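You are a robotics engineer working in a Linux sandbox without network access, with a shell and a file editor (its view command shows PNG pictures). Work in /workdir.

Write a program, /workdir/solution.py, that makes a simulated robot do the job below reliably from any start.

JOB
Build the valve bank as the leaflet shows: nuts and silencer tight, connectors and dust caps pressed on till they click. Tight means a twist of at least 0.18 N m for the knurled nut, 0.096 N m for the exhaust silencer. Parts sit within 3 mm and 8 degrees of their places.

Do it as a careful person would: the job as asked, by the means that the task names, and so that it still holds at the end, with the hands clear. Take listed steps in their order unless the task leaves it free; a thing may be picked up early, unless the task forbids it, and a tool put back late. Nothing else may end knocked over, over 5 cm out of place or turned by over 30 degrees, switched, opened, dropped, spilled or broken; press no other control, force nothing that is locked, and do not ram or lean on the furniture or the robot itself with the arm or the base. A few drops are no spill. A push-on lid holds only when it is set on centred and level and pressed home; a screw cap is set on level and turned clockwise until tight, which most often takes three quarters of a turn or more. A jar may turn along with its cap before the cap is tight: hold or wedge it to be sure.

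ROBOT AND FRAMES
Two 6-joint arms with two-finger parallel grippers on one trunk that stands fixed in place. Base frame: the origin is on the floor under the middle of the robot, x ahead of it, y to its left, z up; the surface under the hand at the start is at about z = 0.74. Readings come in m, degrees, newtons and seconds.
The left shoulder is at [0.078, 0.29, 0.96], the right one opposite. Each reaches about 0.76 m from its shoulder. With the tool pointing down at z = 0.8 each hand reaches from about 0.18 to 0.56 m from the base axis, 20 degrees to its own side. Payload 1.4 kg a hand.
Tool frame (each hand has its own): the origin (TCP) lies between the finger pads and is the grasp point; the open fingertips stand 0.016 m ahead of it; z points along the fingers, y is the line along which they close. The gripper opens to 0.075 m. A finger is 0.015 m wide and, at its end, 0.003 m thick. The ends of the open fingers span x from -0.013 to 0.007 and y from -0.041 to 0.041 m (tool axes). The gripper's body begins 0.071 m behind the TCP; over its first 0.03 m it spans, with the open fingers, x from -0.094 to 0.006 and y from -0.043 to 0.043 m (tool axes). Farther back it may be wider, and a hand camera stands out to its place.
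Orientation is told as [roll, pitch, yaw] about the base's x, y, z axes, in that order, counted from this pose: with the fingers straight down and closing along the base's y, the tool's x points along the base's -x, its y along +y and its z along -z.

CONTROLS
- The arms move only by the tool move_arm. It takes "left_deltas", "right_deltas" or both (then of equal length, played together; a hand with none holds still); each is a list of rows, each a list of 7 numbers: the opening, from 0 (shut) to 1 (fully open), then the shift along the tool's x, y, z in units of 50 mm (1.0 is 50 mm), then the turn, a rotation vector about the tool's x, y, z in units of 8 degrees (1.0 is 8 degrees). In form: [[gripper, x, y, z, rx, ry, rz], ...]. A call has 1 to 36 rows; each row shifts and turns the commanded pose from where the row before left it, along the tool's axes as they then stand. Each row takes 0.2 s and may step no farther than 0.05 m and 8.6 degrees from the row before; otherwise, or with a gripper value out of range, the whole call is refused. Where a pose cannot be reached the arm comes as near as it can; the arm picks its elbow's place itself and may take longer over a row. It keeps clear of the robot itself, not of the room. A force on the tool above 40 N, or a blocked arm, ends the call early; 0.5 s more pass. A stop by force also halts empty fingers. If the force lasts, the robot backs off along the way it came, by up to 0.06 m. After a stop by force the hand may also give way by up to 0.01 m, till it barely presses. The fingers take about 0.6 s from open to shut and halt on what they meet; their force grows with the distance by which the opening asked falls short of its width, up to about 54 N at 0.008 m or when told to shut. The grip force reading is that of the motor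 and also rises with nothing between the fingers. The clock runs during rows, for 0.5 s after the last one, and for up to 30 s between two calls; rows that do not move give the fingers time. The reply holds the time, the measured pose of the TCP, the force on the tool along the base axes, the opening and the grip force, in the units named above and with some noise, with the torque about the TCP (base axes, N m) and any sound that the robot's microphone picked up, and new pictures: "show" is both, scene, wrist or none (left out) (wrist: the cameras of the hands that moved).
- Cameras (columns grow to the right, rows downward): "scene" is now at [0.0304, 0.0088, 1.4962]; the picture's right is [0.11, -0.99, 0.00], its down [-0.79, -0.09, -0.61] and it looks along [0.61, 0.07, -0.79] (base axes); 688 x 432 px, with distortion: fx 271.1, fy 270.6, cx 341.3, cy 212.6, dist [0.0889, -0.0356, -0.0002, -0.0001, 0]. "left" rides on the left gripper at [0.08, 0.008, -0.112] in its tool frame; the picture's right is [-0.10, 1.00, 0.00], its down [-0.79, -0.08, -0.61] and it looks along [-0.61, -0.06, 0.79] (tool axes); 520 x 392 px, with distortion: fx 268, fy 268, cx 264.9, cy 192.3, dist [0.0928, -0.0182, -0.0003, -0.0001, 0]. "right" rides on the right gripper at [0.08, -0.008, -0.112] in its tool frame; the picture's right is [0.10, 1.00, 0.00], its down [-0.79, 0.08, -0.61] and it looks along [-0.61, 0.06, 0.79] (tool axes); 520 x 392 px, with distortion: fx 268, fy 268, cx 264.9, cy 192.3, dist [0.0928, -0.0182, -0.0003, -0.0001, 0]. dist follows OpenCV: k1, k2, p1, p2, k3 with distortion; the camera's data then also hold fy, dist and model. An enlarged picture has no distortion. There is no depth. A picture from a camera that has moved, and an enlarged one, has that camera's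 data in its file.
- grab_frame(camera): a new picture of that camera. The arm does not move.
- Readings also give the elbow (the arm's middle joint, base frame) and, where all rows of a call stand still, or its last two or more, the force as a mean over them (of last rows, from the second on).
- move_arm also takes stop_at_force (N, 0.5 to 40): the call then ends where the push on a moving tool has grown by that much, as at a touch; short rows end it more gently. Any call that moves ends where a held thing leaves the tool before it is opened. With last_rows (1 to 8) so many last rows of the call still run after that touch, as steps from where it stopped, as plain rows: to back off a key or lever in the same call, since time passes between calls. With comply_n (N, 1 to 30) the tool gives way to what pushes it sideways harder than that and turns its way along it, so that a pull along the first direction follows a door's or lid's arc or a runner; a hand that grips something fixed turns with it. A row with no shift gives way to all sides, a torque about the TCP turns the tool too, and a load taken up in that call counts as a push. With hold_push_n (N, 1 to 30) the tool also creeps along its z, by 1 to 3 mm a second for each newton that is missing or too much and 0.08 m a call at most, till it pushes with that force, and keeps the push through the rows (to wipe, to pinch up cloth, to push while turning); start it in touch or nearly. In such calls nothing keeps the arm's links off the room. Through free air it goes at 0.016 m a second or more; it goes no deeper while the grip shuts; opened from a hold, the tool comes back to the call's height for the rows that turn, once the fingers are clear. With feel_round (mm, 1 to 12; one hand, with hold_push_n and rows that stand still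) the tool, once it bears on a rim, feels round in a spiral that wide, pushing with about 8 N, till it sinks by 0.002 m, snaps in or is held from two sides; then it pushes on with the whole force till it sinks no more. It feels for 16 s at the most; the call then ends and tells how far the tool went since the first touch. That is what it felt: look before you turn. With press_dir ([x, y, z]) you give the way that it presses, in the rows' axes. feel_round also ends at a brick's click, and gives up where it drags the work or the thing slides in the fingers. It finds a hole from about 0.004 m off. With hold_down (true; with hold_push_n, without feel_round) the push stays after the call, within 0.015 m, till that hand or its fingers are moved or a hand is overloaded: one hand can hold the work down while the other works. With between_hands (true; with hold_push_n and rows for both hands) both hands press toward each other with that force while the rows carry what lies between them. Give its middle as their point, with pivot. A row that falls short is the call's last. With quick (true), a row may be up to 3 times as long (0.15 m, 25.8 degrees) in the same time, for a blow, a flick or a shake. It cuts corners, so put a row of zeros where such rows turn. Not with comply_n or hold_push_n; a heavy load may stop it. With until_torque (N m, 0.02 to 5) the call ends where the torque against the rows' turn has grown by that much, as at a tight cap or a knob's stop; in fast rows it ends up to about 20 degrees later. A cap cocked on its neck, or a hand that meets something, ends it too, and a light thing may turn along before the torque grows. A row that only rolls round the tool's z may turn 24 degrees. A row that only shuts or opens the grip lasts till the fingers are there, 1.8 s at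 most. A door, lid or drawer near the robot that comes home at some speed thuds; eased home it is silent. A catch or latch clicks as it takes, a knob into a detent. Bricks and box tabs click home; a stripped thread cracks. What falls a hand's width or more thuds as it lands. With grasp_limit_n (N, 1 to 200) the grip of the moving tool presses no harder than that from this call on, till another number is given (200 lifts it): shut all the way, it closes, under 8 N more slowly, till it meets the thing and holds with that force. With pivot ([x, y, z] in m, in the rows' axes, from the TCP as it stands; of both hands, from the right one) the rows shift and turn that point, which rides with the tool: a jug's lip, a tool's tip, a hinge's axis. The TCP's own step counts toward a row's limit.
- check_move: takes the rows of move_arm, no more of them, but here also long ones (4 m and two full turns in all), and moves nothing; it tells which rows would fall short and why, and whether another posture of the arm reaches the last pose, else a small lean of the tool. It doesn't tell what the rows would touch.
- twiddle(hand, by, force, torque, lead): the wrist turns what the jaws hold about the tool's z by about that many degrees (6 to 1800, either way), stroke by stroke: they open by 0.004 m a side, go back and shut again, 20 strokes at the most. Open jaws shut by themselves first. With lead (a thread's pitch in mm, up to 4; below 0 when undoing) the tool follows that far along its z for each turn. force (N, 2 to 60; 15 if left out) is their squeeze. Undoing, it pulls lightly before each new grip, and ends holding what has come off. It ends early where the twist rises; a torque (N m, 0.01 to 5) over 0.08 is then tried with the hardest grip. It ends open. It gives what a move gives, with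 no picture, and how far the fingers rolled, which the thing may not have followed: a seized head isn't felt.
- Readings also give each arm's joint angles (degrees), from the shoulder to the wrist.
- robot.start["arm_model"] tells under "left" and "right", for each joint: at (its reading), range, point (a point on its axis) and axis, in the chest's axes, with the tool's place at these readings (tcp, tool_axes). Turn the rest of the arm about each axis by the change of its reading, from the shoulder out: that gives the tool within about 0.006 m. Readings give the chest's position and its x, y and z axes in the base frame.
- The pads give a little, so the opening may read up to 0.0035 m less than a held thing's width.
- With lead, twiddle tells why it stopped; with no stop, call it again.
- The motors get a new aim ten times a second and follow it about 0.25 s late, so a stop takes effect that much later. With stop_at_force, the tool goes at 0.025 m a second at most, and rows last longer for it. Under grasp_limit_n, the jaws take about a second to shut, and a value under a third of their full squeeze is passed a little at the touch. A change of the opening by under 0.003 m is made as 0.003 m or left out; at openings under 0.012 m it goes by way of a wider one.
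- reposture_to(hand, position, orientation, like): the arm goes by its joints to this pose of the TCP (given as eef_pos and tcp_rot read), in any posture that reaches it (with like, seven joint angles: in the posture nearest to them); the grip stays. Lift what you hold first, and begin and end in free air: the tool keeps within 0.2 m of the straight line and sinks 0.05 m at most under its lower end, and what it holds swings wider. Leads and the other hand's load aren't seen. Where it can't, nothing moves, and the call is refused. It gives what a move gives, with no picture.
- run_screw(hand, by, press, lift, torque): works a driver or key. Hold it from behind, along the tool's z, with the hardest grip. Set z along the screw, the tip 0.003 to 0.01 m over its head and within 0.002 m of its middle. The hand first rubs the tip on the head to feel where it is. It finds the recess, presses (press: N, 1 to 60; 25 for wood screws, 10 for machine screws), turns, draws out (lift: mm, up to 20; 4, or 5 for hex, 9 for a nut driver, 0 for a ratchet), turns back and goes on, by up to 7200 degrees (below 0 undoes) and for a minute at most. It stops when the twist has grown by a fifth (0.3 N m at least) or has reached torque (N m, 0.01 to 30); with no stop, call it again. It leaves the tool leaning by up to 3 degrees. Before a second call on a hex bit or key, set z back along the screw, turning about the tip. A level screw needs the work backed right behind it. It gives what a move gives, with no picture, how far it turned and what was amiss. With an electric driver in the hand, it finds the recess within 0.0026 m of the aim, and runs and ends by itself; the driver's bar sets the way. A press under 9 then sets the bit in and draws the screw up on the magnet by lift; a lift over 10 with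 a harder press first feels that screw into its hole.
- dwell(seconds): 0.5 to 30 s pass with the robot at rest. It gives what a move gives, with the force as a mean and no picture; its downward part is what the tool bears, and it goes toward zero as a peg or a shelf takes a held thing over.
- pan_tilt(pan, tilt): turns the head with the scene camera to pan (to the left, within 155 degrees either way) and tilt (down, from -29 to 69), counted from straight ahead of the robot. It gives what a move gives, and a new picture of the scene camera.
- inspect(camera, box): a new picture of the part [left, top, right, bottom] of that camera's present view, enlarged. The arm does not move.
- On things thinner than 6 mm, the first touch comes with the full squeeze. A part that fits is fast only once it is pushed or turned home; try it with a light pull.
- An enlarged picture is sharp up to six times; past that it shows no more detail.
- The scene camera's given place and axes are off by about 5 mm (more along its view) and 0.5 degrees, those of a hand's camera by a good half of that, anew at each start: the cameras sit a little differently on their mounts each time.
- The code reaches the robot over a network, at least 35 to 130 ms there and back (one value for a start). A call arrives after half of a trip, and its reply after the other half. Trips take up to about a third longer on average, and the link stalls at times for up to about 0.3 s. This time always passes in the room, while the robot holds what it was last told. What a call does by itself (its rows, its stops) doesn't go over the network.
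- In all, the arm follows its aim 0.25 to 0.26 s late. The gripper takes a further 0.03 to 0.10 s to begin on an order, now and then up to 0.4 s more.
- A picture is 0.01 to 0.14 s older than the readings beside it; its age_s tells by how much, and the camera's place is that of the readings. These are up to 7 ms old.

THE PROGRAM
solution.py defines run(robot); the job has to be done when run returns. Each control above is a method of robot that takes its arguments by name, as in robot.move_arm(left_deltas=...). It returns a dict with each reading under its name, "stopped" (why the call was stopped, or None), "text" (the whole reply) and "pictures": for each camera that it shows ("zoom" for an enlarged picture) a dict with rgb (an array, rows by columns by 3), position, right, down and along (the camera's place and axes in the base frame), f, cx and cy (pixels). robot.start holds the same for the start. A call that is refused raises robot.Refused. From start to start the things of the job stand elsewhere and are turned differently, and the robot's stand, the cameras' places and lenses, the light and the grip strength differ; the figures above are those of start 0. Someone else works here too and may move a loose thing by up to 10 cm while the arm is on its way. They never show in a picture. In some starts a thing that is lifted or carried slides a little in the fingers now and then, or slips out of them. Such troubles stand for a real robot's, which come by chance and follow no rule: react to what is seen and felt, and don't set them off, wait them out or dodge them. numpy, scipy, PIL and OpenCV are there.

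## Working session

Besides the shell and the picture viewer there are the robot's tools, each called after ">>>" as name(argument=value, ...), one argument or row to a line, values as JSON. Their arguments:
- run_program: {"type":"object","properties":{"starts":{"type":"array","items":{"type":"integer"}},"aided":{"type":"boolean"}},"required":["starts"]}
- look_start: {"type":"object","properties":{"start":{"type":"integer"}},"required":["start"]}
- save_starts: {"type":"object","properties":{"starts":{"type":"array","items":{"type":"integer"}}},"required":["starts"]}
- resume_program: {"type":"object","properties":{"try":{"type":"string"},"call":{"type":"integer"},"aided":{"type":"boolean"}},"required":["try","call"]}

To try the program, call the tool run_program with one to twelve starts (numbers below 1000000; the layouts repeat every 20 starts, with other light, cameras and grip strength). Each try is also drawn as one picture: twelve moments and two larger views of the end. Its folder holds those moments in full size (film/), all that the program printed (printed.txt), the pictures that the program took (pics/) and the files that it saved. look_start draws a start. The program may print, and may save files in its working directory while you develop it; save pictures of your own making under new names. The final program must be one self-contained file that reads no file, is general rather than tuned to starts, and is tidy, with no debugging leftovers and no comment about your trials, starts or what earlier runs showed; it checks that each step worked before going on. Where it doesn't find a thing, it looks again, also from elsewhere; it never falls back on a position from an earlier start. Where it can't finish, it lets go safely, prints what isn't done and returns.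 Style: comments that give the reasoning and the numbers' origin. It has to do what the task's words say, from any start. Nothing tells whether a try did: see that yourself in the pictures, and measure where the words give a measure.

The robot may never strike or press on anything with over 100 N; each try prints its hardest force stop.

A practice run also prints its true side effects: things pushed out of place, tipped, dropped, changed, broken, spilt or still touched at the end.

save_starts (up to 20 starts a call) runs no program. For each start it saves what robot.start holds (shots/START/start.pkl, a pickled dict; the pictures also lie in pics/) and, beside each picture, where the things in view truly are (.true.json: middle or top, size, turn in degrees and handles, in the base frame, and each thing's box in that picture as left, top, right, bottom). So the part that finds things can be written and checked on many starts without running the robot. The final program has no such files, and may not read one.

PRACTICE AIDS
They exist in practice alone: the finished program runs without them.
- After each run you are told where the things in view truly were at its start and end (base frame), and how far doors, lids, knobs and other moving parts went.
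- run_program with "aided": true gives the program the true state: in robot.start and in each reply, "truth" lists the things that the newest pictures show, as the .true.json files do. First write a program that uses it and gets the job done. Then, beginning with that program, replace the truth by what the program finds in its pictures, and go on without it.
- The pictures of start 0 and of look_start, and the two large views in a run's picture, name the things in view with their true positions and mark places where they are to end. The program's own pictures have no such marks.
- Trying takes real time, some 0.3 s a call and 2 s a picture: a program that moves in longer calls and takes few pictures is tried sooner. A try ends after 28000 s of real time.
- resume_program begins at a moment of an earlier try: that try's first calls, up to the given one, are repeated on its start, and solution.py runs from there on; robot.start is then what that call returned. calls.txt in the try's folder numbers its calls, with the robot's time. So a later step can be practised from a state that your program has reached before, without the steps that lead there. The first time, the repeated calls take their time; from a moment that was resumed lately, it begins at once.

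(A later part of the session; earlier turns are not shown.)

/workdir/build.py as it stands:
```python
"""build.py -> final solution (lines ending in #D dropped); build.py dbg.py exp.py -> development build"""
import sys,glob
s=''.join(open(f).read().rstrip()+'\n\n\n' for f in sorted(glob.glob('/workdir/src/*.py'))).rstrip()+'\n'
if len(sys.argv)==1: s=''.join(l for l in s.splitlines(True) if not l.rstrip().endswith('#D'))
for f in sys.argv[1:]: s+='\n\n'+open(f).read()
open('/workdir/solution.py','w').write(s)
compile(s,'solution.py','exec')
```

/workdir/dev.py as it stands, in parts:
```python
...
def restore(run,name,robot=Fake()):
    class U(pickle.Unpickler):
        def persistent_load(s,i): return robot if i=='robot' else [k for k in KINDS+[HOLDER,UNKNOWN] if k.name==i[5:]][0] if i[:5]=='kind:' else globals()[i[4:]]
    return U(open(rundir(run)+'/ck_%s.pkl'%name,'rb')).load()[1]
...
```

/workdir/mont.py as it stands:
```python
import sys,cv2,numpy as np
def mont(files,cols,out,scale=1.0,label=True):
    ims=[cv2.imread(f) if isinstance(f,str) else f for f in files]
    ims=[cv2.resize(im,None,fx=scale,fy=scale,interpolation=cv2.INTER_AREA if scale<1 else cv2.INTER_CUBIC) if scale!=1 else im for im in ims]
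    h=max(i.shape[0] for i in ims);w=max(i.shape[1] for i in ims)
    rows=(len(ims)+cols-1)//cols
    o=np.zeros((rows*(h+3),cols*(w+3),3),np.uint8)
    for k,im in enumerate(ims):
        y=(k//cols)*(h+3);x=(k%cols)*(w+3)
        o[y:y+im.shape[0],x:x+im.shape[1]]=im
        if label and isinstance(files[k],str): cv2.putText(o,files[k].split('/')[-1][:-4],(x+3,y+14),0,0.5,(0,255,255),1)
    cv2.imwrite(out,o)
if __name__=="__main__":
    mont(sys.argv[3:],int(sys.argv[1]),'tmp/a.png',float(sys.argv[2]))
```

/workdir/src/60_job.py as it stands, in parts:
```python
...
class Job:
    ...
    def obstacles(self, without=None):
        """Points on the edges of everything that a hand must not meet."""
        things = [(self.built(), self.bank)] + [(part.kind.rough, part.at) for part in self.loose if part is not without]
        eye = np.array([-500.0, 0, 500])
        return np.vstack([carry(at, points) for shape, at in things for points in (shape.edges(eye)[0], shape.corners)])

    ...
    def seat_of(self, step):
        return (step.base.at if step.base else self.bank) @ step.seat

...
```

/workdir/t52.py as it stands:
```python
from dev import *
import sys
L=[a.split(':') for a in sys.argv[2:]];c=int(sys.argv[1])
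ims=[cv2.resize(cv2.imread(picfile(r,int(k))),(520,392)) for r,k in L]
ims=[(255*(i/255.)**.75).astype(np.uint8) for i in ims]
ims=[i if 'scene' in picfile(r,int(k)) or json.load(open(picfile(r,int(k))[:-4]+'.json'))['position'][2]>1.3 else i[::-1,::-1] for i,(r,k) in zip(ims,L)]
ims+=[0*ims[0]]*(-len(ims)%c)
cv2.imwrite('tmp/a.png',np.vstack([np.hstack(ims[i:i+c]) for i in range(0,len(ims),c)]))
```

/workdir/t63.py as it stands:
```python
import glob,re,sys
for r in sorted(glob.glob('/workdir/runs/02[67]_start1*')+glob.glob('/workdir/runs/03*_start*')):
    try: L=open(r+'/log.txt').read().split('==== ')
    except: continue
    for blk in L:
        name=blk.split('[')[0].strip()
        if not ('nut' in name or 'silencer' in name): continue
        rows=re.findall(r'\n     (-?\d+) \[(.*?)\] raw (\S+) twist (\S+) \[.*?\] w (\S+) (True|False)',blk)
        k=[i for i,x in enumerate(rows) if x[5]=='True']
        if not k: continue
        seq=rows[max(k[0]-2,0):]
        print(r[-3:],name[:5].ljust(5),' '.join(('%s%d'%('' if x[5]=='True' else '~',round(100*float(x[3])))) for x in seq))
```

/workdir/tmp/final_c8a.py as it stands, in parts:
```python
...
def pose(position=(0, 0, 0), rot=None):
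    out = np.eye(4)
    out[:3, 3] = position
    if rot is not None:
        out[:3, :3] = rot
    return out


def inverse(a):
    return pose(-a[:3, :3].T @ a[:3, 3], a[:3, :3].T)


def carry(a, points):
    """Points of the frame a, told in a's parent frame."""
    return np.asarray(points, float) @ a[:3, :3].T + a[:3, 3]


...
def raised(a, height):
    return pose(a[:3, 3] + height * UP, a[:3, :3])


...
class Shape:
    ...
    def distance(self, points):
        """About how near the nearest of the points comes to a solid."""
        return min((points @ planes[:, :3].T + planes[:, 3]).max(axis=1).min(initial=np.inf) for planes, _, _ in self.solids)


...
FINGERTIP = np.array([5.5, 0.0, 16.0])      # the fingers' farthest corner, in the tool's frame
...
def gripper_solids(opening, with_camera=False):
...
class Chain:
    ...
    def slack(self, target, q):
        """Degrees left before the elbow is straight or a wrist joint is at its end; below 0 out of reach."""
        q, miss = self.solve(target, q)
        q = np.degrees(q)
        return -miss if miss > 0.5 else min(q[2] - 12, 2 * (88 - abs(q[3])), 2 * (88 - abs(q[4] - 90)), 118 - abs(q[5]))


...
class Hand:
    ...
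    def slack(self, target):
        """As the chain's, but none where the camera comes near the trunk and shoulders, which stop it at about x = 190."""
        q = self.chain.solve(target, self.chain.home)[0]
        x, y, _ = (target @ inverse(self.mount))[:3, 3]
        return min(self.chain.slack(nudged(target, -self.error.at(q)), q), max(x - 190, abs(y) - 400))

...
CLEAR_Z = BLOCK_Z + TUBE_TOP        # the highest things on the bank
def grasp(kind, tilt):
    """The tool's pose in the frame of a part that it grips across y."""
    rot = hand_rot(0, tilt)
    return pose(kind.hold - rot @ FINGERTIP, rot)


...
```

>>> run_program(
  starts=[135,136,137,138,139,140,141,142,143,144,145,146],
)

```text
start 135: the program ran to its end; ended at 2017 s after 1438 calls; force stops 0; side effects: none; picture: runs/031_start135/film.png
truly, at the start (base frame, m): steel spacer middle [0.348, 0.382, 0.752], turned -83.0 degrees; seal ring middle [0.408, 0.389, 0.752], turned -83.0 degrees; solenoid coil middle [0.499, 0.401, 0.77], turned -83.0 degrees; steel spacer middle [0.357, 0.31, 0.752], turned -83.0 degrees; seal ring middle [0.417, 0.318, 0.752], turned -83.0 degrees; solenoid coil middle [0.508, 0.33, 0.77], turned -83.0 degrees; steel spacer middle [0.366, 0.239, 0.752], turned -83.0 degrees; seal ring middle [0.426, 0.246, 0.752], turned -83.0 degrees; solenoid coil middle [0.517, 0.258, 0.77], turned -83.0 degrees; knurled nut middle [0.397, -0.268, 0.754], turned -90.0 degrees; valve connector middle [0.464, -0.268, 0.763], turned -90.0 degrees; dust cap middle [0.337, -0.268, 0.755], turned -90.0 degrees; knurled nut middle [0.398, -0.34, 0.754], turned -90.0 degrees; valve connector middle [0.464, -0.34, 0.763], turned -90.0 degrees; dust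 cap middle [0.338, -0.34, 0.755], turned -90.0 degrees; knurled nut middle [0.398, -0.412, 0.754], turned -90.0 degrees
truly, at the end (base frame, m): steel spacer middle [0.495, -0.01, 0.782], turned -152.0 degrees; seal ring middle [0.495, 0.062, 0.833], turned -96.0 degrees; solenoid coil middle [0.512, 0.062, 0.809], turned -89.0 degrees; steel spacer middle [0.495, 0.061, 0.782], turned -143.0 degrees; seal ring middle [0.495, -0.01, 0.833], turned -84.0 degrees; solenoid coil middle [0.512, -0.009, 0.809], turned -89.0 degrees; steel spacer middle [0.495, -0.082, 0.782], turned -140.0 degrees; seal ring middle [0.495, -0.082, 0.833], turned -84.0 degrees; solenoid coil middle [0.512, -0.082, 0.809], turned -89.0 degrees; knurled nut middle [0.495, -0.082, 0.843], turned -64.0 degrees; valve connector middle [0.538, 0.063, 0.832], turned -89.0 degrees; dust cap middle [0.458, -0.082, 0.79], turned -83.0 degrees; knurled nut middle [0.495, -0.01, 0.843], turned -40.0 degrees; valve connector middle [0.538, -0.009, 0.832], turned -89.0 degrees; dust cap middle [0.458, -0.01, 0.79], turned -79.0 degrees; knurled nut middle [0.495, 0.062, 0.843], turned -32.0 degrees
right dust cap: the dust cap is not where it was
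undone []

start 136: the program ran to its end; ended at 2036 s after 1476 calls; force stops 0; side effects: none; picture: runs/031_start136/film.png
truly, at the start (base frame, m): steel spacer middle [0.383, 0.386, 0.752], turned -102.0 degrees; seal ring middle [0.442, 0.373, 0.752], turned -102.0 degrees; solenoid coil middle [0.532, 0.354, 0.77], turned -102.0 degrees; steel spacer middle [0.368, 0.315, 0.752], turned -102.0 degrees; seal ring middle [0.427, 0.303, 0.752], turned -102.0 degrees; solenoid coil middle [0.517, 0.284, 0.77], turned -102.0 degrees; steel spacer middle [0.354, 0.245, 0.752], turned -102.0 degrees; seal ring middle [0.412, 0.232, 0.752], turned -102.0 degrees; solenoid coil middle [0.502, 0.214, 0.77], turned -102.0 degrees; knurled nut middle [0.475, -0.261, 0.754], turned -85.0 degrees; valve connector middle [0.541, -0.255, 0.763], turned -85.0 degrees; dust cap middle [0.415, -0.267, 0.755], turned -85.0 degrees; knurled nut middle [0.481, -0.333, 0.754], turned -85.0 degrees; valve connector middle [0.548, -0.327, 0.763], turned -85.0 degrees; dust cap middle [0.422, -0.338, 0.755], turned -85.0 degrees; knurled nut middle [0.488, -0.405, 0.754], turned -85.0 degrees
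truly, at the end (base frame, m): steel spacer middle [0.495, -0.082, 0.782], turned -172.0 degrees; seal ring middle [0.495, -0.082, 0.833], turned -124.0 degrees; solenoid coil middle [0.512, 0.062, 0.809], turned -90.0 degrees; steel spacer middle [0.495, -0.01, 0.782], turned -165.0 degrees; seal ring middle [0.495, -0.01, 0.833], turned -119.0 degrees; solenoid coil middle [0.512, -0.01, 0.809], turned -90.0 degrees; steel spacer middle [0.495, 0.062, 0.782], turned -151.0 degrees; solenoid coil middle [0.512, -0.082, 0.809], turned -89.0 degrees; knurled nut middle [0.495, 0.062, 0.843], turned -57.0 degrees; valve connector middle [0.539, 0.062, 0.832], turned -90.0 degrees; dust cap middle [0.458, -0.01, 0.79], turned -96.0 degrees; knurled nut middle [0.495, -0.01, 0.843], turned -44.0 degrees; valve connector middle [0.538, -0.01, 0.832], turned -90.0 degrees; dust cap middle [0.458, 0.062, 0.79], turned -73.0 degrees; knurled nut middle [0.495, -0.082, 0.843], turned -37.0 degrees; valve connector middle [0.538, -0.081, 0.832], turned -89.0 degrees
undone []

start 137: the program ran to its end; ended at 2257 s after 1594 calls; force stops 0; side effects: none; picture: runs/031_start137/film.png
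truly, at the start (base frame, m): steel spacer middle [0.313, 0.307, 0.752], turned -61.0 degrees; seal ring middle [0.365, 0.336, 0.752], turned -61.0 degrees; solenoid coil middle [0.446, 0.381, 0.77], turned -61.0 degrees; steel spacer middle [0.348, 0.244, 0.752], turned -61.0 degrees; seal ring middle [0.401, 0.273, 0.752], turned -61.0 degrees; solenoid coil middle [0.481, 0.318, 0.77], turned -61.0 degrees; steel spacer middle [0.383, 0.181, 0.752], turned -61.0 degrees; seal ring middle [0.436, 0.21, 0.752], turned -61.0 degrees; solenoid coil middle [0.516, 0.255, 0.77], turned -61.0 degrees; knurled nut middle [0.436, -0.315, 0.754], turned -89.0 degrees; valve connector middle [0.503, -0.313, 0.763], turned -89.0 degrees; dust cap middle [0.376, -0.316, 0.755], turned -89.0 degrees; knurled nut middle [0.437, -0.387, 0.754], turned -89.0 degrees; valve connector middle [0.504, -0.385, 0.763], turned -89.0 degrees; dust cap middle [0.377, -0.388, 0.755], turned -89.0 degrees; knurled nut middle [0.439, -0.459, 0.754], turned -89.0 degrees
truly, at the end (base frame, m): steel spacer middle [0.495, -0.082, 0.782], turned -73.0 degrees; seal ring middle [0.495, 0.062, 0.833], turned -73.0 degrees; solenoid coil middle [0.512, 0.062, 0.809], turned -89.0 degrees; steel spacer middle [0.495, 0.062, 0.782], turned -111.0 degrees; seal ring middle [0.495, -0.01, 0.833], turned -53.0 degrees; solenoid coil middle [0.512, -0.01, 0.809], turned -88.0 degrees; steel spacer middle [0.495, -0.01, 0.782], turned -102.0 degrees; seal ring middle [0.495, -0.082, 0.833], turned -53.0 degrees; solenoid coil middle [0.512, -0.082, 0.809], turned -90.0 degrees; knurled nut middle [0.495, 0.062, 0.843], turned -50.0 degrees; valve connector middle [0.538, 0.063, 0.832], turned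 -89.0 degrees; dust cap middle [0.458, -0.082, 0.79], turned -87.0 degrees; knurled nut middle [0.495, -0.01, 0.843], turned -44.0 degrees; valve connector middle [0.538, -0.009, 0.832], turned -89.0 degrees; dust cap middle [0.458, -0.01, 0.79], turned -68.0 degrees; knurled nut middle [0.495, -0.082, 0.843], turned -28.0 degrees
middle nut: the fingers have missed the nut
undone []

start 138: the program ran to its end; ended at 2107 s after 1456 calls; force stops 0; side effects: none; picture: runs/031_start138/film.png
truly, at the start (base frame, m): steel spacer middle [0.5, 0.415, 0.752], turned -111.0 degrees; seal ring middle [0.556, 0.394, 0.752], turned -111.0 degrees; solenoid coil middle [0.642, 0.36, 0.77], turned -111.0 degrees; steel spacer middle [0.474, 0.348, 0.752], turned -111.0 degrees; seal ring middle [0.53, 0.326, 0.752], turned -111.0 degrees; solenoid coil middle [0.616, 0.293, 0.77], turned -111.0 degrees; steel spacer middle [0.448, 0.281, 0.752], turned -111.0 degrees; seal ring middle [0.504, 0.259, 0.752], turned -111.0 degrees; solenoid coil middle [0.589, 0.226, 0.77], turned -111.0 degrees; knurled nut middle [0.555, -0.298, 0.754], turned -94.0 degrees; valve connector middle [0.622, -0.303, 0.763], turned -94.0 degrees; dust cap middle [0.495, -0.294, 0.755], turned -94.0 degrees; knurled nut middle [0.55, -0.37, 0.754], turned -94.0 degrees; valve connector middle [0.616, -0.375, 0.763], turned -94.0 degrees; dust cap middle [0.49, -0.366, 0.755], turned -94.0 degrees; knurled nut middle [0.545, -0.442, 0.754], turned -94.0 degrees
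truly, at the end (base frame, m): steel spacer middle [0.495, -0.082, 0.782], turned -111.0 degrees; seal ring middle [0.495, -0.082, 0.833], turned -115.0 degrees; solenoid coil middle [0.512, 0.062, 0.809], turned -90.0 degrees; steel spacer middle [0.495, -0.01, 0.782], turned -172.0 degrees; seal ring middle [0.495, -0.01, 0.833], turned -114.0 degrees; solenoid coil middle [0.512, -0.01, 0.809], turned -89.0 degrees; steel spacer middle [0.495, 0.062, 0.782], turned -171.0 degrees; seal ring middle [0.495, 0.062, 0.833], turned -105.0 degrees; solenoid coil middle [0.512, -0.081, 0.809], turned -89.0 degrees; knurled nut middle [0.495, -0.01, 0.843], turned -57.0 degrees; valve connector middle [0.539, -0.009, 0.832], turned -89.0 degrees; dust cap middle [0.458, -0.082, 0.79], turned -96.0 degrees; knurled nut middle [0.495, 0.062, 0.843], turned -47.0 degrees; valve connector middle [0.538, 0.063, 0.832], turned -90.0 degrees; dust cap middle [0.458, -0.01, 0.79], turned -83.0 degrees; knurled nut middle [0.495, -0.082, 0.843], turned -37.0 degrees
undone []

start 139: the program ran to its end; ended at 2167 s after 1535 calls; force stops 0; side effects: none; picture: runs/031_start139/film.png
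truly, at the start (base frame, m): steel spacer middle [0.336, 0.326, 0.752], turned -81.0 degrees; seal ring middle [0.395, 0.335, 0.752], turned -81.0 degrees; solenoid coil middle [0.486, 0.349, 0.77], turned -81.0 degrees; steel spacer middle [0.347, 0.255, 0.752], turned -81.0 degrees; seal ring middle [0.406, 0.264, 0.752], turned -81.0 degrees; solenoid coil middle [0.497, 0.278, 0.77], turned -81.0 degrees; steel spacer middle [0.358, 0.184, 0.752], turned -81.0 degrees; seal ring middle [0.417, 0.193, 0.752], turned -81.0 degrees; solenoid coil middle [0.508, 0.207, 0.77], turned -81.0 degrees; knurled nut middle [0.489, -0.314, 0.754], turned -89.0 degrees; valve connector middle [0.555, -0.313, 0.763], turned -89.0 degrees; dust cap middle [0.429, -0.315, 0.755], turned -89.0 degrees; knurled nut middle [0.49, -0.386, 0.754], turned -89.0 degrees; valve connector middle [0.557, -0.385, 0.763], turned -89.0 degrees; dust cap middle [0.43, -0.387, 0.755], turned -89.0 degrees; knurled nut middle [0.491, -0.458, 0.754], turned -89.0 degrees
truly, at the end (base frame, m): solenoid coil middle [0.512, 0.062, 0.809], turned -89.0 degrees; steel spacer middle [0.495, -0.011, 0.782], turned -128.0 degrees; seal ring middle [0.495, -0.01, 0.833], turned -72.0 degrees; solenoid coil middle [0.512, -0.009, 0.809], turned -89.0 degrees; steel spacer middle [0.495, -0.082, 0.782], turned -71.0 degrees; seal ring middle [0.495, -0.082, 0.833], turned -82.0 degrees; solenoid coil middle [0.512, -0.082, 0.809], turned -90.0 degrees; knurled nut middle [0.495, -0.082, 0.843], turned -51.0 degrees; valve connector middle [0.538, 0.063, 0.832], turned -89.0 degrees; dust cap middle [0.458, 0.062, 0.79], turned -90.0 degrees; knurled nut middle [0.495, -0.01, 0.843], turned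 -42.0 degrees; valve connector middle [0.538, -0.009, 0.832], turned -89.0 degrees; dust cap middle [0.458, -0.01, 0.79], turned -79.0 degrees; knurled nut middle [0.495, 0.062, 0.843], turned -32.0 degrees; valve connector middle [0.538, -0.082, 0.832], turned -90.0 degrees; dust cap middle [0.458, -0.082, 0.79], turned -69.0 degrees
silencer: a pose was out of reach
undone []

start 140: the program ran to its end; ended at 2293 s after 1586 calls; force stops 0; side effects: none; picture: runs/031_start140/film.png
truly, at the start (base frame, m): steel spacer middle [0.441, 0.394, 0.752], turned -115.0 degrees; seal ring middle [0.495, 0.369, 0.752], turned -115.0 degrees; solenoid coil middle [0.579, 0.33, 0.77], turned -115.0 degrees; steel spacer middle [0.411, 0.328, 0.752], turned -115.0 degrees; seal ring middle [0.465, 0.303, 0.752], turned -115.0 degrees; solenoid coil middle [0.549, 0.265, 0.77], turned -115.0 degrees; steel spacer middle [0.381, 0.263, 0.752], turned -115.0 degrees; seal ring middle [0.435, 0.238, 0.752], turned -115.0 degrees; solenoid coil middle [0.519, 0.199, 0.77], turned -115.0 degrees; knurled nut middle [0.403, -0.293, 0.754], turned -81.0 degrees; valve connector middle [0.469, -0.283, 0.763], turned -81.0 degrees; dust cap middle [0.344, -0.302, 0.755], turned -81.0 degrees; knurled nut middle [0.414, -0.364, 0.754], turned -81.0 degrees; valve connector middle [0.48, -0.354, 0.763], turned -81.0 degrees; dust cap middle [0.355, -0.373, 0.755], turned -81.0 degrees; knurled nut middle [0.425, -0.435, 0.754], turned -81.0 degrees
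truly, at the end (base frame, m): steel spacer middle [0.495, -0.082, 0.782], turned -171.0 degrees; seal ring middle [0.495, -0.082, 0.833], turned -129.0 degrees; solenoid coil middle [0.512, 0.063, 0.809], turned -89.0 degrees; steel spacer middle [0.495, -0.01, 0.782], turned -169.0 degrees; seal ring middle [0.495, -0.01, 0.833], turned -123.0 degrees; solenoid coil middle [0.512, -0.009, 0.809], turned -89.0 degrees; steel spacer middle [0.495, 0.062, 0.782], turned -174.0 degrees; seal ring middle [0.495, 0.062, 0.833], turned -114.0 degrees; solenoid coil middle [0.512, -0.082, 0.809], turned -91.0 degrees; knurled nut middle [0.495, 0.062, 0.843], turned -44.0 degrees; valve connector middle [0.538, 0.063, 0.832], turned -89.0 degrees; dust cap middle [0.458, 0.062, 0.79], turned -71.0 degrees; knurled nut middle [0.495, -0.01, 0.843], turned -35.0 degrees; valve connector middle [0.538, -0.009, 0.832], turned -89.0 degrees; dust cap middle [0.458, -0.082, 0.79], turned -71.0 degrees; knurled nut middle [0.495, -0.082, 0.843], turned -42.0 degrees
middle dust cap: the dust cap is not where it was
undone []

start 141: the program ran to its end; ended at 2246 s after 1555 calls; force stops 0; side effects: none; picture: runs/031_start141/film.png
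truly, at the start (base frame, m): steel spacer middle [0.419, 0.405, 0.752], turned -107.0 degrees; seal ring middle [0.476, 0.387, 0.752], turned -107.0 degrees; solenoid coil middle [0.564, 0.359, 0.77], turned -107.0 degrees; steel spacer middle [0.397, 0.336, 0.752], turned -107.0 degrees; seal ring middle [0.455, 0.318, 0.752], turned -107.0 degrees; solenoid coil middle [0.542, 0.291, 0.77], turned -107.0 degrees; steel spacer middle [0.376, 0.267, 0.752], turned -107.0 degrees; seal ring middle [0.433, 0.25, 0.752], turned -107.0 degrees; solenoid coil middle [0.521, 0.222, 0.77], turned -107.0 degrees; knurled nut middle [0.504, -0.317, 0.754], turned -80.0 degrees; valve connector middle [0.569, -0.305, 0.763], turned -80.0 degrees; dust cap middle [0.445, -0.328, 0.755], turned -80.0 degrees; knurled nut middle [0.517, -0.388, 0.754], turned -80.0 degrees; valve connector middle [0.582, -0.376, 0.763], turned -80.0 degrees; dust cap middle [0.458, -0.399, 0.755], turned -80.0 degrees; knurled nut middle [0.53, -0.459, 0.754], turned -80.0 degrees
truly, at the end (base frame, m): steel spacer middle [0.495, -0.082, 0.782], turned -114.0 degrees; seal ring middle [0.495, -0.082, 0.833], turned -124.0 degrees; solenoid coil middle [0.512, 0.062, 0.809], turned -93.0 degrees; steel spacer middle [0.495, -0.01, 0.782], turned -171.0 degrees; seal ring middle [0.495, -0.01, 0.833], turned -116.0 degrees; solenoid coil middle [0.512, -0.01, 0.809], turned -89.0 degrees; steel spacer middle [0.495, 0.062, 0.782], turned -159.0 degrees; solenoid coil middle [0.512, -0.082, 0.809], turned -90.0 degrees; knurled nut middle [0.495, 0.062, 0.843], turned -47.0 degrees; valve connector middle [0.538, 0.06, 0.832], turned -92.0 degrees; dust cap middle [0.458, 0.062, 0.79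], turned -78.0 degrees; knurled nut middle [0.495, -0.01, 0.843], turned -31.0 degrees; valve connector middle [0.538, -0.009, 0.832], turned -89.0 degrees; dust cap middle [0.458, -0.01, 0.79], turned -69.0 degrees; knurled nut middle [0.495, -0.082, 0.843], turned -19.0 degrees; valve connector middle [0.539, -0.081, 0.832], turned -90.0 degrees
undone []

start 142: the program ran to its end; ended at 2073 s after 1464 calls; force stops 0; side effects: none; picture: runs/031_start142/film.png
truly, at the start (base frame, m): steel spacer middle [0.442, 0.372, 0.752], turned -98.0 degrees; seal ring middle [0.502, 0.364, 0.752], turned -98.0 degrees; solenoid coil middle [0.593, 0.351, 0.77], turned -98.0 degrees; steel spacer middle [0.432, 0.301, 0.752], turned -98.0 degrees; seal ring middle [0.492, 0.293, 0.752], turned -98.0 degrees; solenoid coil middle [0.583, 0.28, 0.77], turned -98.0 degrees; steel spacer middle [0.422, 0.23, 0.752], turned -98.0 degrees; seal ring middle [0.482, 0.221, 0.752], turned -98.0 degrees; solenoid coil middle [0.573, 0.208, 0.77], turned -98.0 degrees; knurled nut middle [0.52, -0.246, 0.754], turned -77.0 degrees; valve connector middle [0.585, -0.231, 0.763], turned -77.0 degrees; dust cap middle [0.462, -0.26, 0.755], turned -77.0 degrees; knurled nut middle [0.537, -0.316, 0.754], turned -77.0 degrees; valve connector middle [0.602, -0.301, 0.763], turned -77.0 degrees; dust cap middle [0.479, -0.33, 0.755], turned -77.0 degrees; knurled nut middle [0.554, -0.386, 0.754], turned -77.0 degrees
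truly, at the end (base frame, m): steel spacer middle [0.495, -0.082, 0.782], turned -114.0 degrees; seal ring middle [0.495, -0.082, 0.833], turned -126.0 degrees; solenoid coil middle [0.512, 0.063, 0.809], turned -90.0 degrees; steel spacer middle [0.495, -0.01, 0.782], turned -169.0 degrees; seal ring middle [0.495, -0.01, 0.833], turned -100.0 degrees; solenoid coil middle [0.512, -0.01, 0.809], turned -89.0 degrees; steel spacer middle [0.495, 0.062, 0.782], turned -148.0 degrees; solenoid coil middle [0.512, -0.081, 0.809], turned -90.0 degrees; knurled nut middle [0.495, 0.062, 0.843], turned -49.0 degrees; valve connector middle [0.538, 0.063, 0.832], turned -90.0 degrees; dust cap middle [0.458, 0.062, 0.79], turned -77.0 degrees; knurled nut middle [0.495, -0.01, 0.843], turned -37.0 degrees; valve connector middle [0.538, -0.009, 0.832], turned -89.0 degrees; dust cap middle [0.458, -0.01, 0.79], turned -66.0 degrees; knurled nut middle [0.495, -0.082, 0.843], turned -30.0 degrees; valve connector middle [0.538, -0.081, 0.832], turned -90.0 degrees
undone []

start 143: the program ran to its end; ended at 2142 s after 1554 calls; force stops 0; side effects: none; picture: runs/031_start143/film.png
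truly, at the start (base frame, m): steel spacer middle [0.502, 0.357, 0.752], turned -99.0 degrees; seal ring middle [0.561, 0.347, 0.752], turned -99.0 degrees; solenoid coil middle [0.652, 0.333, 0.77], turned -99.0 degrees; steel spacer middle [0.49, 0.286, 0.752], turned -99.0 degrees; seal ring middle [0.549, 0.276, 0.752], turned -99.0 degrees; solenoid coil middle [0.64, 0.262, 0.77], turned -99.0 degrees; steel spacer middle [0.479, 0.215, 0.752], turned -99.0 degrees; seal ring middle [0.538, 0.205, 0.752], turned -99.0 degrees; solenoid coil middle [0.629, 0.19, 0.77], turned -99.0 degrees; knurled nut middle [0.398, -0.239, 0.754], turned -103.0 degrees; valve connector middle [0.463, -0.254, 0.763], turned -103.0 degrees; dust cap middle [0.339, -0.226, 0.755], turned -103.0 degrees; knurled nut middle [0.382, -0.309, 0.754], turned -103.0 degrees; valve connector middle [0.446, -0.324, 0.763], turned -103.0 degrees; dust cap middle [0.323, -0.296, 0.755], turned -103.0 degrees; knurled nut middle [0.365, -0.38, 0.754], turned -103.0 degrees
truly, at the end (base frame, m): steel spacer middle [0.495, -0.082, 0.782], turned -113.0 degrees; seal ring middle [0.495, -0.082, 0.833], turned -123.0 degrees; solenoid coil middle [0.512, 0.062, 0.809], turned -90.0 degrees; steel spacer middle [0.495, -0.01, 0.782], turned -160.0 degrees; seal ring middle [0.495, -0.01, 0.833], turned -102.0 degrees; solenoid coil middle [0.512, -0.01, 0.809], turned -90.0 degrees; steel spacer middle [0.495, 0.062, 0.782], turned -150.0 degrees; seal ring middle [0.495, 0.062, 0.833], turned -91.0 degrees; solenoid coil middle [0.512, -0.082, 0.809], turned -90.0 degrees; knurled nut middle [0.495, -0.082, 0.843], turned -74.0 degrees; valve connector middle [0.538, -0.081, 0.832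], turned -90.0 degrees; dust cap middle [0.458, 0.062, 0.79], turned -123.0 degrees; knurled nut middle [0.495, -0.01, 0.843], turned -64.0 degrees; valve connector middle [0.539, -0.01, 0.832], turned -90.0 degrees; dust cap middle [0.458, -0.01, 0.79], turned -103.0 degrees; knurled nut middle [0.495, 0.062, 0.843], turned -56.0 degrees
right connector: the connector can't be set on as it lies in the fingers
undone []

start 144: the program ran to its end; ended at 2071 s after 1462 calls; force stops 0; side effects: none; picture: runs/031_start144/film.png
truly, at the start (base frame, m): steel spacer middle [0.361, 0.34, 0.752], turned -74.0 degrees; seal ring middle [0.419, 0.356, 0.752], turned -74.0 degrees; solenoid coil middle [0.507, 0.381, 0.77], turned -74.0 degrees; steel spacer middle [0.38, 0.27, 0.752], turned -74.0 degrees; seal ring middle [0.438, 0.287, 0.752], turned -74.0 degrees; solenoid coil middle [0.527, 0.311, 0.77], turned -74.0 degrees; steel spacer middle [0.399, 0.201, 0.752], turned -74.0 degrees; seal ring middle [0.457, 0.217, 0.752], turned -74.0 degrees; solenoid coil middle [0.546, 0.242, 0.77], turned -74.0 degrees; knurled nut middle [0.505, -0.31, 0.754], turned -97.0 degrees; valve connector middle [0.571, -0.318, 0.763], turned -97.0 degrees; dust cap middle [0.446, -0.303, 0.755], turned -97.0 degrees; knurled nut middle [0.497, -0.382, 0.754], turned -97.0 degrees; valve connector middle [0.563, -0.39, 0.763], turned -97.0 degrees; dust cap middle [0.437, -0.374, 0.755], turned -97.0 degrees; knurled nut middle [0.488, -0.453, 0.754], turned -97.0 degrees
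truly, at the end (base frame, m): steel spacer middle [0.495, 0.062, 0.782], turned -146.0 degrees; seal ring middle [0.495, 0.062, 0.833], turned -87.0 degrees; solenoid coil middle [0.512, 0.062, 0.809], turned -90.0 degrees; steel spacer middle [0.495, -0.01, 0.782], turned -146.0 degrees; seal ring middle [0.495, -0.01, 0.833], turned -71.0 degrees; solenoid coil middle [0.512, -0.009, 0.809], turned -89.0 degrees; steel spacer middle [0.495, -0.082, 0.782], turned -69.0 degrees; seal ring middle [0.495, -0.082, 0.833], turned -67.0 degrees; solenoid coil middle [0.512, -0.082, 0.809], turned -87.0 degrees; knurled nut middle [0.495, -0.082, 0.843], turned -57.0 degrees; valve connector middle [0.538, -0.009, 0.832], turned -89.0 degrees; dust cap middle [0.458, -0.082, 0.79], turned -98.0 degrees; knurled nut middle [0.495, -0.01, 0.843], turned -48.0 degrees; valve connector middle [0.538, 0.063, 0.832], turned -90.0 degrees; dust cap middle [0.458, -0.01, 0.79], turned -87.0 degrees; knurled nut middle [0.495, 0.062, 0.843], turned -38.0 degrees
undone []

start 145: the program ran to its end; ended at 2051 s after 1434 calls; force stops 0; side effects: none; picture: runs/031_start145/film.png
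truly, at the start (base frame, m): steel spacer middle [0.346, 0.306, 0.752], turned -59.0 degrees; seal ring middle [0.397, 0.337, 0.752], turned -59.0 degrees; solenoid coil middle [0.476, 0.384, 0.77], turned -59.0 degrees; steel spacer middle [0.383, 0.244, 0.752], turned -59.0 degrees; seal ring middle [0.434, 0.275, 0.752], turned -59.0 degrees; solenoid coil middle [0.513, 0.322, 0.77], turned -59.0 degrees; steel spacer middle [0.42, 0.182, 0.752], turned -59.0 degrees; seal ring middle [0.472, 0.213, 0.752], turned -59.0 degrees; knurled nut middle [0.488, -0.311, 0.754], turned -74.0 degrees; valve connector middle [0.552, -0.293, 0.763], turned -74.0 degrees; dust cap middle [0.431, -0.328, 0.755], turned -74.0 degrees; knurled nut middle [0.509, -0.38, 0.754], turned -74.0 degrees; valve connector middle [0.572, -0.362, 0.763], turned -74.0 degrees; dust cap middle [0.451, -0.397, 0.755], turned -74.0 degrees; knurled nut middle [0.529, -0.449, 0.754], turned -74.0 degrees; valve connector middle [0.593, -0.431, 0.763], turned -74.0 degrees
truly, at the end (base frame, m): steel spacer middle [0.495, 0.062, 0.782], turned -129.0 degrees; seal ring middle [0.495, 0.062, 0.833], turned -71.0 degrees; solenoid coil middle [0.512, 0.062, 0.809], turned -90.0 degrees; steel spacer middle [0.495, -0.082, 0.782], turned -83.0 degrees; seal ring middle [0.495, -0.01, 0.833], turned -62.0 degrees; solenoid coil middle [0.512, -0.01, 0.809], turned -90.0 degrees; steel spacer middle [0.495, -0.01, 0.782], turned -100.0 degrees; seal ring middle [0.495, -0.082, 0.833], turned -61.0 degrees; solenoid coil middle [0.512, -0.082, 0.809], turned -89.0 degrees; knurled nut middle [0.495, 0.062, 0.843], turned -35.0 degrees; valve connector middle [0.538, 0.062, 0.832], turned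 -89.0 degrees; dust cap middle [0.458, 0.062, 0.79], turned -73.0 degrees; knurled nut middle [0.495, -0.01, 0.843], turned -25.0 degrees; valve connector middle [0.538, -0.01, 0.832], turned -90.0 degrees; dust cap middle [0.458, -0.01, 0.79], turned -64.0 degrees; knurled nut middle [0.495, -0.082, 0.843], turned -15.0 degrees
middle spacer: the spacer is not where it was
undone []

start 146: the program ran to its end; ended at 2071 s after 1433 calls; force stops 0; side effects: none; picture: runs/031_start146/film.png
truly, at the start (base frame, m): steel spacer middle [0.36, 0.408, 0.752], turned -104.0 degrees; seal ring middle [0.418, 0.393, 0.752], turned -104.0 degrees; solenoid coil middle [0.508, 0.372, 0.77], turned -104.0 degrees; steel spacer middle [0.343, 0.338, 0.752], turned -104.0 degrees; seal ring middle [0.401, 0.323, 0.752], turned -104.0 degrees; solenoid coil middle [0.491, 0.302, 0.77], turned -104.0 degrees; steel spacer middle [0.326, 0.268, 0.752], turned -104.0 degrees; seal ring middle [0.384, 0.254, 0.752], turned -104.0 degrees; solenoid coil middle [0.474, 0.232, 0.77], turned -104.0 degrees; knurled nut middle [0.518, -0.29, 0.754], turned -103.0 degrees; valve connector middle [0.582, -0.305, 0.763], turned -103.0 degrees; dust cap middle [0.459, -0.277, 0.755], turned -103.0 degrees; knurled nut middle [0.502, -0.36, 0.754], turned -103.0 degrees; valve connector middle [0.566, -0.375, 0.763], turned -103.0 degrees; dust cap middle [0.443, -0.347, 0.755], turned -103.0 degrees; knurled nut middle [0.486, -0.431, 0.754], turned -103.0 degrees
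truly, at the end (base frame, m): steel spacer middle [0.495, -0.082, 0.782], turned -170.0 degrees; seal ring middle [0.495, -0.082, 0.833], turned -114.0 degrees; solenoid coil middle [0.512, 0.062, 0.809], turned -90.0 degrees; steel spacer middle [0.495, -0.01, 0.782], turned -173.0 degrees; seal ring middle [0.495, -0.01, 0.833], turned -108.0 degrees; solenoid coil middle [0.512, -0.009, 0.809], turned -88.0 degrees; steel spacer middle [0.495, 0.062, 0.782], turned -154.0 degrees; seal ring middle [0.495, 0.062, 0.833], turned -98.0 degrees; solenoid coil middle [0.512, -0.082, 0.809], turned -89.0 degrees; knurled nut middle [0.495, -0.082, 0.843], turned -64.0 degrees; valve connector middle [0.538, -0.082, 0.832], turned -89.0 degrees; dust cap middle [0.458, -0.082, 0.79], turned -103.0 degrees; knurled nut middle [0.495, -0.01, 0.843], turned -59.0 degrees; valve connector middle [0.538, -0.009, 0.832], turned -88.0 degrees; dust cap middle [0.458, -0.01, 0.79], turned -96.0 degrees; knurled nut middle [0.495, 0.062, 0.843], turned -46.0 degrees
undone []
```

```bash
cd /workdir; python3 build.py; cp solution.py tmp/final_c8a.py; for s in 137 139 143; do echo "=== $s"; grep -B14 -A12 MISHAP runs/031_start$s/log.txt | cut -c1-140; done
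```

```text
=== 137
     -30 [0.94 0.23 1.31] raw 0.04 twist -0.04 [-2.1 -4.1  0.1] w 25.1 False
  settle [0.74 0.19 1.03]
     -30 [ 1.33 -1.13  3.01] raw 0.02 twist -0.04 [1.8 0.3 0.5] w 24.8 False
  settle [ 0.16 -0.13  0.93]
     -30 [ 0.85 -0.14  4.79] raw 0.11 twist 0.04 [-3.8 -4.   0.2] w 24.6 False
  renew [ 0.67 -1.15 -2.7   0.    0.26  0.05] [ 0.47 -0.85 -2.2   0.1   0.27  0.05]
  bank p214 True 0.65 1531 [-0.28 -0.02  0.13  0.02 -0.08  0.01]
  fitted p215 middle nut 0.87 429 [0.1  0.02 2.32] slide 0.7 lean 0.5 yaw -29.8
  settle [ 0.17  0.07 -0.39]
     -30 [ 1.36 -0.73  1.02] raw -0.03 twist -0.11 [2.6 1.8 1.4] w 24.8 False
  renew [-5.97 -2.85 -9.96 -0.88  1.74  0.15] [-5.97 -3.35 -9.96 -0.87  1.65 -0.01]
  bank p216 True 0.6 1680 [-0.11  0.14 -0.17 -0.08 -0.09 -0.09]
  fitted p217 middle nut 0.84 412 [0.27 0.08 2.04] slide 0.3 lean 0.4 yaw -29.8
  settle [ -5.94  -4.58 -12.7 ]
MISHAP [1163] middle nut the fingers have missed the nut
  renew [ 1.37  0.74  1.72  0.02 -0.21  0.02] [ 1.37  0.74  1.62  0.02 -0.21  0.02]
  bank p218 True 0.58 2399 [-0.04 -0.91 -0.48 -0.09  0.05 -0.1 ]
  fitted p219 middle nut 0.84 452 [ 0.06 -0.09  2.06] slide 0.5 lean 0.3 yaw 30.0
  settle [-0.38 -0.63 -1.12]
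  stroke 35 100 -30
  renew [ 0.41 -0.91 -1.54  0.16  0.31  0.41] [ 0.31 -0.91 -1.54  0.16  0.31  0.41]
  bank p220 True 0.58 1777 [-0.63 -0.24  0.26 -0.09 -0.22 -0.06]
  fitted p221 middle nut 0.84 431 [ 0.02 -0.01  2.04] slide 1.0 lean 0.1 yaw 29.9
  settle [ 0.26  0.92 -0.05]
     65 [0.04 1.58 2.29] raw 0.10 twist 0.02 [-2.8 -1.8  2.2] w 24.6 True
     60 [0.76 1.07 2.27] raw 0.07 twist -0.01 [2.2 0.4 2.3] w 24.3 True
     55 [1.57 0.42 2.02] raw 0.05 twist -0.03 [2.2 2.  3.8] w 24.6 True
=== 139
==== silencer [0] 0.0
survey p8 [485.    -4.49 778.  ] 19 seal ring [408. 199.] 0; seal ring [386. 341.] -0; seal ring [397. 270.] -0; green coil [483. 210.] 9; b
choose 11.6 right [ 607. -374.] tilt 20 yaw -28
calibrate right [-1.82  1.3   5.57 -0.05  0.04 -0.15]
  bank p11 True 0.81 1579 [-10.24   6.77  -0.34   1.16  -0.32   0.44]
  bank p12 True 0.81 971 [ 0.28 -0.91 -1.93 -0.62 -0.09  0.08]
  bank p13 True 0.79 1449 [-0.62 -1.14 -0.92  0.04  0.03 -0.18]
  board p14 0.58 1878 [ 0.03  0.12  1.11  0.17 -0.09 -0.  ]
  board p15 0.6 1485 [ 1.32 -0.73  2.2   0.14 -0.27 -0.  ]
  renew [ 0.73  0.5  -2.74 -0.04 -0.08 -0.2 ] [ 0.73  0.5  -2.84 -0.04 -0.08 -0.2 ]
  part p16 0.91 475 [ 5.67 -4.78 -0.07 -0.24  0.13 -0.51]
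   [25] right hand out of reach, approached as far as the arm can: row 1 (row 1: the arm can't take that pose from this posture; short by 0.
MISHAP [25] silencer a pose was out of reach
  renew [-1.43 -0.12  5.78  0.23 -0.28  0.05] [ 0.47  0.68  1.58  0.18 -0.37  0.15]
survey p22 [485.    -4.49 778.  ] 19
choose 13.7 right [ 607. -374.] tilt 25 yaw -29
  renew [ 0.14  0.52 -3.77 -0.14  0.09 -0.33] [ 0.14  0.52 -3.77 -0.14  0.09 -0.33]
  part p23 0.89 478 [ 6.09 -4.45 -0.15 -0.16  0.11  0.7 ]
  part p24 0.87 478 [ 0.11  0.05 -0.05 -0.05  0.06 -0.06]
  settle [ 0.16 -0.57 -0.88]
  load p25 0.91 340 [ 0.91 -0.04  2.2  -0.33 -0.02 -0.4 ] w 17.3
  bank p26 True 0.8 1581 [ 1.2  -0.48 -0.23 -0.23 -0.4  -0.14]
  bank p27 True 0.84 1070 [-0.83 -0.42  0.22 -0.14  0.02  0.11]
  load p28 0.91 340 [-0.13  0.03 -0.06 -0.08  0.14  0.31] w 17.3
    z18.1 push 0.0 [-1.37 -0.36 18.35] [0. 0.] [3.5 1.  1.1]
=== 143
   [1473] heard: snap
    press 16 [1.61 3.17 0.98] [-3.2 -2.5 14.6] True w 27.0
  bank p266 True 0.68 1779 [-0.06 -0.12 -0.59 -0.02  0.05 -0.03]
  fitted p267 middle connector 0.96 312 [-0.    0.05 -0.08] slide -0.2 lean 0.2 yaw 0.0
==== right connector [1479] 2040.3
choose 8.2 right [ 460. -250.] tilt 15 yaw -14
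  renew [-1.52 -0.63 -3.82  0.24  0.56 -0.11] [-0.92 -0.13 -2.92  0.24  0.56 -0.11]
  part p268 0.92 456 [-0.65 -0.95 -0.18 -0.04 -0.01  0.26]
  part p269 0.91 452 [ 0.1   0.19  0.06 -0.01  0.01  0.03]
  settle [ 0.81 -0.37  0.8 ]
  load p270 0.96 335 [-0.39  0.31  0.   -0.03  0.24  0.06] w 27.0
  set down 0.1 lean 1 [339.07 -60.88 774.34] [ 0.21  0.18 -0.96]
  bank p271 True 0.71 1224 [ 1.18 -0.79 -0.57 -0.08  0.13 -0.1 ]
  touch [-1.21 -0.79 -0.82] [-1.2 -2.3  0.8]
MISHAP [1498] right connector the connector can't be set on as it lies in the fingers
  renew [ 0.89  0.84  4.26  0.21 -0.29 -0.05] [ 0.89  0.84  4.16  0.21 -0.29 -0.05]
survey p277 [499.98  -8.12 778.  ] 2 connector [336. -62.] 41; holder [ 513. -337.] 76;
  examine p278 connector [336.97 -61.11 745.  ] 0.9 458 [337.81 -61.78 741.96] up [0. 0. 1.] yaw 41
choose 6.4 right [338. -62.] tilt 20 yaw 41
  renew [-0.51 -0.27 -2.23 -0.13  0.1  -0.01] [-0.21 -0.77 -2.23 -0.07  0.16  0.03]
  part p279 0.98 454 [ 0.49 -0.94 -1.09 -0.15 -0.01 -0.32]
  part p280 0.97 421 [-0.22  0.05 -0.49 -0.19  0.09  0.05]
  settle [-0.07 -0.03  0.52]
  load p281 1.0 331 [-0.2  -0.03 -0.47  0.17  0.09  0.31] w 27.0
  bank p282 True 0.71 1819 [-0.04  0.33  0.1   0.01 -0.09 -0.06]
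  bank p283 True 0.71 1721 [-0.3   0.29  0.49 -0.01  0.03  0.02]
  fitted p284 right coil 0.96 275 [-0.    0.05  1.19] slide -2.3 lean 0.8 yaw -1.1
```

```bash
cd /workdir; for r in runs/031_start1*; do echo -n "${r: -3}: "; for s in left middle right; do grep -E "fitted p[0-9]+ $s (coil)" $r/log.txt | awk '{printf "%s ", $NF}'; echo -n " | "; done; echo; done; python3 t63.py | tail -48
```

```text
135: -0.0 -1.1 -0.8  | 0.1 -0.5 -0.4  | 0.1 -0.8 -0.9  | 
136: -0.1 -1.4 -1.3  | -0.1 -1.3 -1.3  | -0.1 -0.9 -0.8  | 
137: 0.3 -1.6 -1.3  | 0.6 -0.2 -0.2  | -0.1 -1.4 -1.6  | 
138: -0.2 -2.0 -1.7  | 0.0 -1.1 -0.7  | -0.2 -0.8 -1.0  | 
139: 0.4 -0.7 -0.8  | 0.2 -1.0 -0.7  | 0.3 -1.5 -1.9  | 
140: 0.1 -1.4 -0.8  | -0.2 -1.0 -0.6  | -0.5 -2.1 -2.6  | 
141: -0.2 -4.3 -4.2  | 0.7 -0.6 -0.9  | -0.1 -1.0 -1.4  | 
142: 0.4 -2.0 -1.7  | -0.3 -0.9 -1.0  | -0.4 -1.4 -1.7  | 
143: 0.1 -1.5 -1.7  | -0.3 -1.8 -1.5  | -0.3 -0.9 -1.1  | 
144: 0.0 -1.8 -1.7  | 0.4 -0.7 -0.5  | 0.1 1.0 0.9  | 
145: -0.1 -1.7 -1.7  | -0.2 -1.7 -1.6  | 0.1 -0.7 -1.1  | 
146: -0.4 -2.2 -2.0  | 1.0 0.2 0.3  | -0.2 -0.8 -0.9  | 
135 silen ~9 ~26 46
135 left  ~2 ~16 36
135 middl ~-9 ~20 17 44
135 right ~6 ~27 30 49
136 silen ~6 ~19 44
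136 left  ~-1 ~13 -1 3 0 3 2 1 -2 3 3 5 ~4 ~0 ~8 ~2 ~-2 ~-2 ~0 ~-2 ~0 ~-1 ~2 ~2 ~-3 ~2 ~-2 ~-4 ~0 ~0 ~2 ~7 ~6 ~-3 ~-4 ~0 ~1 ~-3 ~8 ~11 ~-1 ~-3 ~-6 ~-1 ~0 ~2 ~0 ~12 ~1 ~1 ~0 ~14 15 17 11 8 -1 12 27 37
136 middl ~0 ~17 18 27 32 35
136 right ~1 ~24 32 51
137 silen ~11 ~24 50
137 left  ~9 ~25 24 33 39
137 middl ~4 ~-11 2 -1 -3 -1 4 5 4 0 -2 2 ~1 ~0 ~-3 ~-1 ~1 ~-2 ~5 ~-1 ~7 ~5 ~-7 ~6 ~7 ~-2 ~-3 ~-1 ~4 ~2 ~0 ~-8 ~-1 ~-3 ~3 ~0 ~1 ~1 ~7 ~1 ~13 19 25 33 44
137 right ~4 ~21 18 9 21 37
138 silen ~10 ~21 46
138 left  ~3 ~14 -6 10 24 31 32 45
138 middl ~8 ~19 14 15 9 13 19 29 28 43
138 right ~4 ~18 31 48
139 silen ~11 ~20 47
139 left  ~9 ~15 7 0 14 26 35
139 middl ~2 ~19 13 30 38
139 right ~4 ~21 28 25 27 23 17 14 3 23 34 46
140 silen ~10 ~20 40
140 left  ~0 ~19 27 35
140 middl ~2 ~26 26 42
140 right ~3 ~15 21 22 17 16 20 20 26 26 31 30 34 43
141 silen ~7 ~27 29
141 left  ~8 ~23 6 14 20 26 27 28 21 21 27 15 5 -5 9 22 29 36
141 middl ~8 ~14 24 26 22 17 25 19 5 12 23 37
141 right ~4 ~24 15 14 18 32 24 36
142 silen ~7 ~14 14 38
142 left  ~-1 ~16 -1 7 24 30 49
142 middl ~-4 ~30 24 34
142 right ~10 ~16 30 31 28 22 15 11 6 11 26 37
143 silen ~4 ~15 15 15 19 12 39
143 left  ~6 ~14 15 12 15 13 3 8 30 37
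143 middl ~4 ~17 30 44
143 right ~0 ~16 19 30 34 40
144 silen ~11 ~26 45
144 left  ~10 ~19 29 37
144 middl ~8 ~27 -1 16 23 29 38
144 right ~10 ~15 34
145 silen ~6 ~19 15 30
145 left  ~1 ~13 16 16 10 12 -2 14 22 46
145 middl ~8 ~14 27 12 14 4 6 28 37
145 right ~5 ~19 12 17 23 33 44
146 silen ~11 ~20 34
146 left  ~-6 ~14 -1 20 27 31 31 43
146 middl ~7 ~24 38
146 right ~7 ~18 27 38
```

```bash
cd /workdir; cat > t64.py <<'E'
from dev import *
job=restore('031_start143','middle_connector');step=job.steps[-1];hand=job.hands[1]
ob=job.obstacles();seat=job.seat_of(step)
def parts(tool,rise,opening):
    near=ob[np.linalg.norm(ob-tool[:3,3],axis=1)<190];near=near[near[:,2]>carry(tool,FINGERTIP)[2]+2]
    pts=np.vstack([carry(inverse(raised(tool,h)),near) for h in (0,rise/4,rise/2)])
    return gripper_solids(round(opening),True).distance(pts),hand.slack(tool),hand.slack(raised(tool,rise))
for tilt in (15,20,25,30):
  for d in ((0,0,0),(.5,0,0),(-.5,0,0),(0,0,.5),(0,0,-.5),(1,0,0),(-1,0,0)):
    tool=pose(d)@seat@grasp(step.kind,tilt)
    print(tilt,d,np.round(parts(tool,CLEAR_Z+12-seat[2,3],38),1))
E
python3 t64.py; grep -n "" runs/031_start137/calls.txt | sed -n '1146,1166p' | cut -c1-200
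```

```text
15 (0, 0, 0) [17.8 36.9 24.8]
15 (0.5, 0, 0) [  18.2   36.6 -403.8]
15 (-0.5, 0, 0) [  17.3   37.3 -403.8]
15 (0, 0, 0.5) [  17.9   36.8 -404.1]
15 (0, 0, -0.5) [17.7 37.  25.5]
15 (1, 0, 0) [  18.7   36.3 -403.9]
15 (-1, 0, 0) [  16.9   37.6 -403.3]
20 (0, 0, 0) [16.2 49.9 41.2]
20 (0.5, 0, 0) [16.5 49.7 41. ]
20 (-0.5, 0, 0) [15.8 50.1 41.5]
20 (0, 0, 0.5) [16.4 49.8 41.1]
20 (0, 0, -0.5) [16.1 50.  41.4]
20 (1, 0, 0) [16.9 49.4 40.7]
20 (-1, 0, 0) [15.5 50.4 41.8]
25 (0, 0, 0) [14.6 60.2 53.1]
25 (0.5, 0, 0) [15.  60.  52.9]
25 (-0.5, 0, 0) [14.2 60.4 53.4]
25 (0, 0, 0.5) [14.8 60.1 53. ]
25 (0, 0, -0.5) [14.4 60.2 53.2]
25 (1, 0, 0) [15.2 59.8 52.7]
25 (-1, 0, 0) [13.9 60.6 53.6]
30 (0, 0, 0) [13.  68.9 62.8]
30 (0.5, 0, 0) [13.4 68.7 62.7]
30 (-0.5, 0, 0) [12.8 69.1 63. ]
30 (0, 0, 0.5) [13.2 68.9 62.8]
30 (0, 0, -0.5) [12.8 69.  62.9]
30 (1, 0, 0) [13.6 68.6 62.5]
30 (-1, 0, 0) [12.4 69.2 63.2]
1146:1146 1592.1 s move_arm
1147:1147 1593.7 s move_arm
1148:1148 1598.2 s move_arm
1149:1149 1599.2 s move_arm
1150:1150 1600.4 s move_arm
1151:1151 1605.1 s move_arm
1152:1152 1606.0 s reposture_to
1153:1153 1606.0 s grab_frame
1154:1154 1606.8 s inspect
1155:1155 1607.9 s move_arm
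1156:1156 1608.9 s move_arm
1157:1157 1609.9 s move_arm
1158:1158 1611.0 s move_arm
1159:1159 1612.0 s move_arm
1160:1160 1613.0 s move_arm
1161:1161 1614.0 s move_arm
1162:1162 1615.0 s move_arm
1163:1163 1617.7 s move_arm
1164:1164 1619.5 s move_arm
1165:1165 1620.5 s move_arm
1166:1166 1621.5 s move_arm
```

```bash
cd /workdir; python3 t52.py 2 031_start137:214 031_start137:216 031_start137:215 031_start137:217; cat t25.py | head -20
```

```text
from dev import *
def recs(run):
    f=open(rundir(run)+'/calls.pkl','rb');L=[]
    while True:
        try:L.append(pickle.load(f))
        except EOFError:return L
if __name__=='__main__':
  for run,ns in (('021_start103',(1395,1500,1540,367,366)),('021_start101',(1342,))):
    for n,name,k,r in recs(run):
        s='left' if n<400 else 'right'
        if n in ns and s+'_joint angles' in r: print(run,n,r[s+'_joint angles'],r[s+'_eef_pos'],r[s+'_grip_width'],r.get('heard'))
  ims=[cv2.imread(picfile('021_start103',k)) for k in (90,97)]+[cv2.imread(picfile('021_start101',k)) for k in (258,260)]
  ims=[cv2.resize(i,(520,392))[::-1,::-1] for i in ims]
  cv2.imwrite('tmp/a.png',np.vstack([np.hstack(ims[:2]),np.hstack(ims[2:])]))
```

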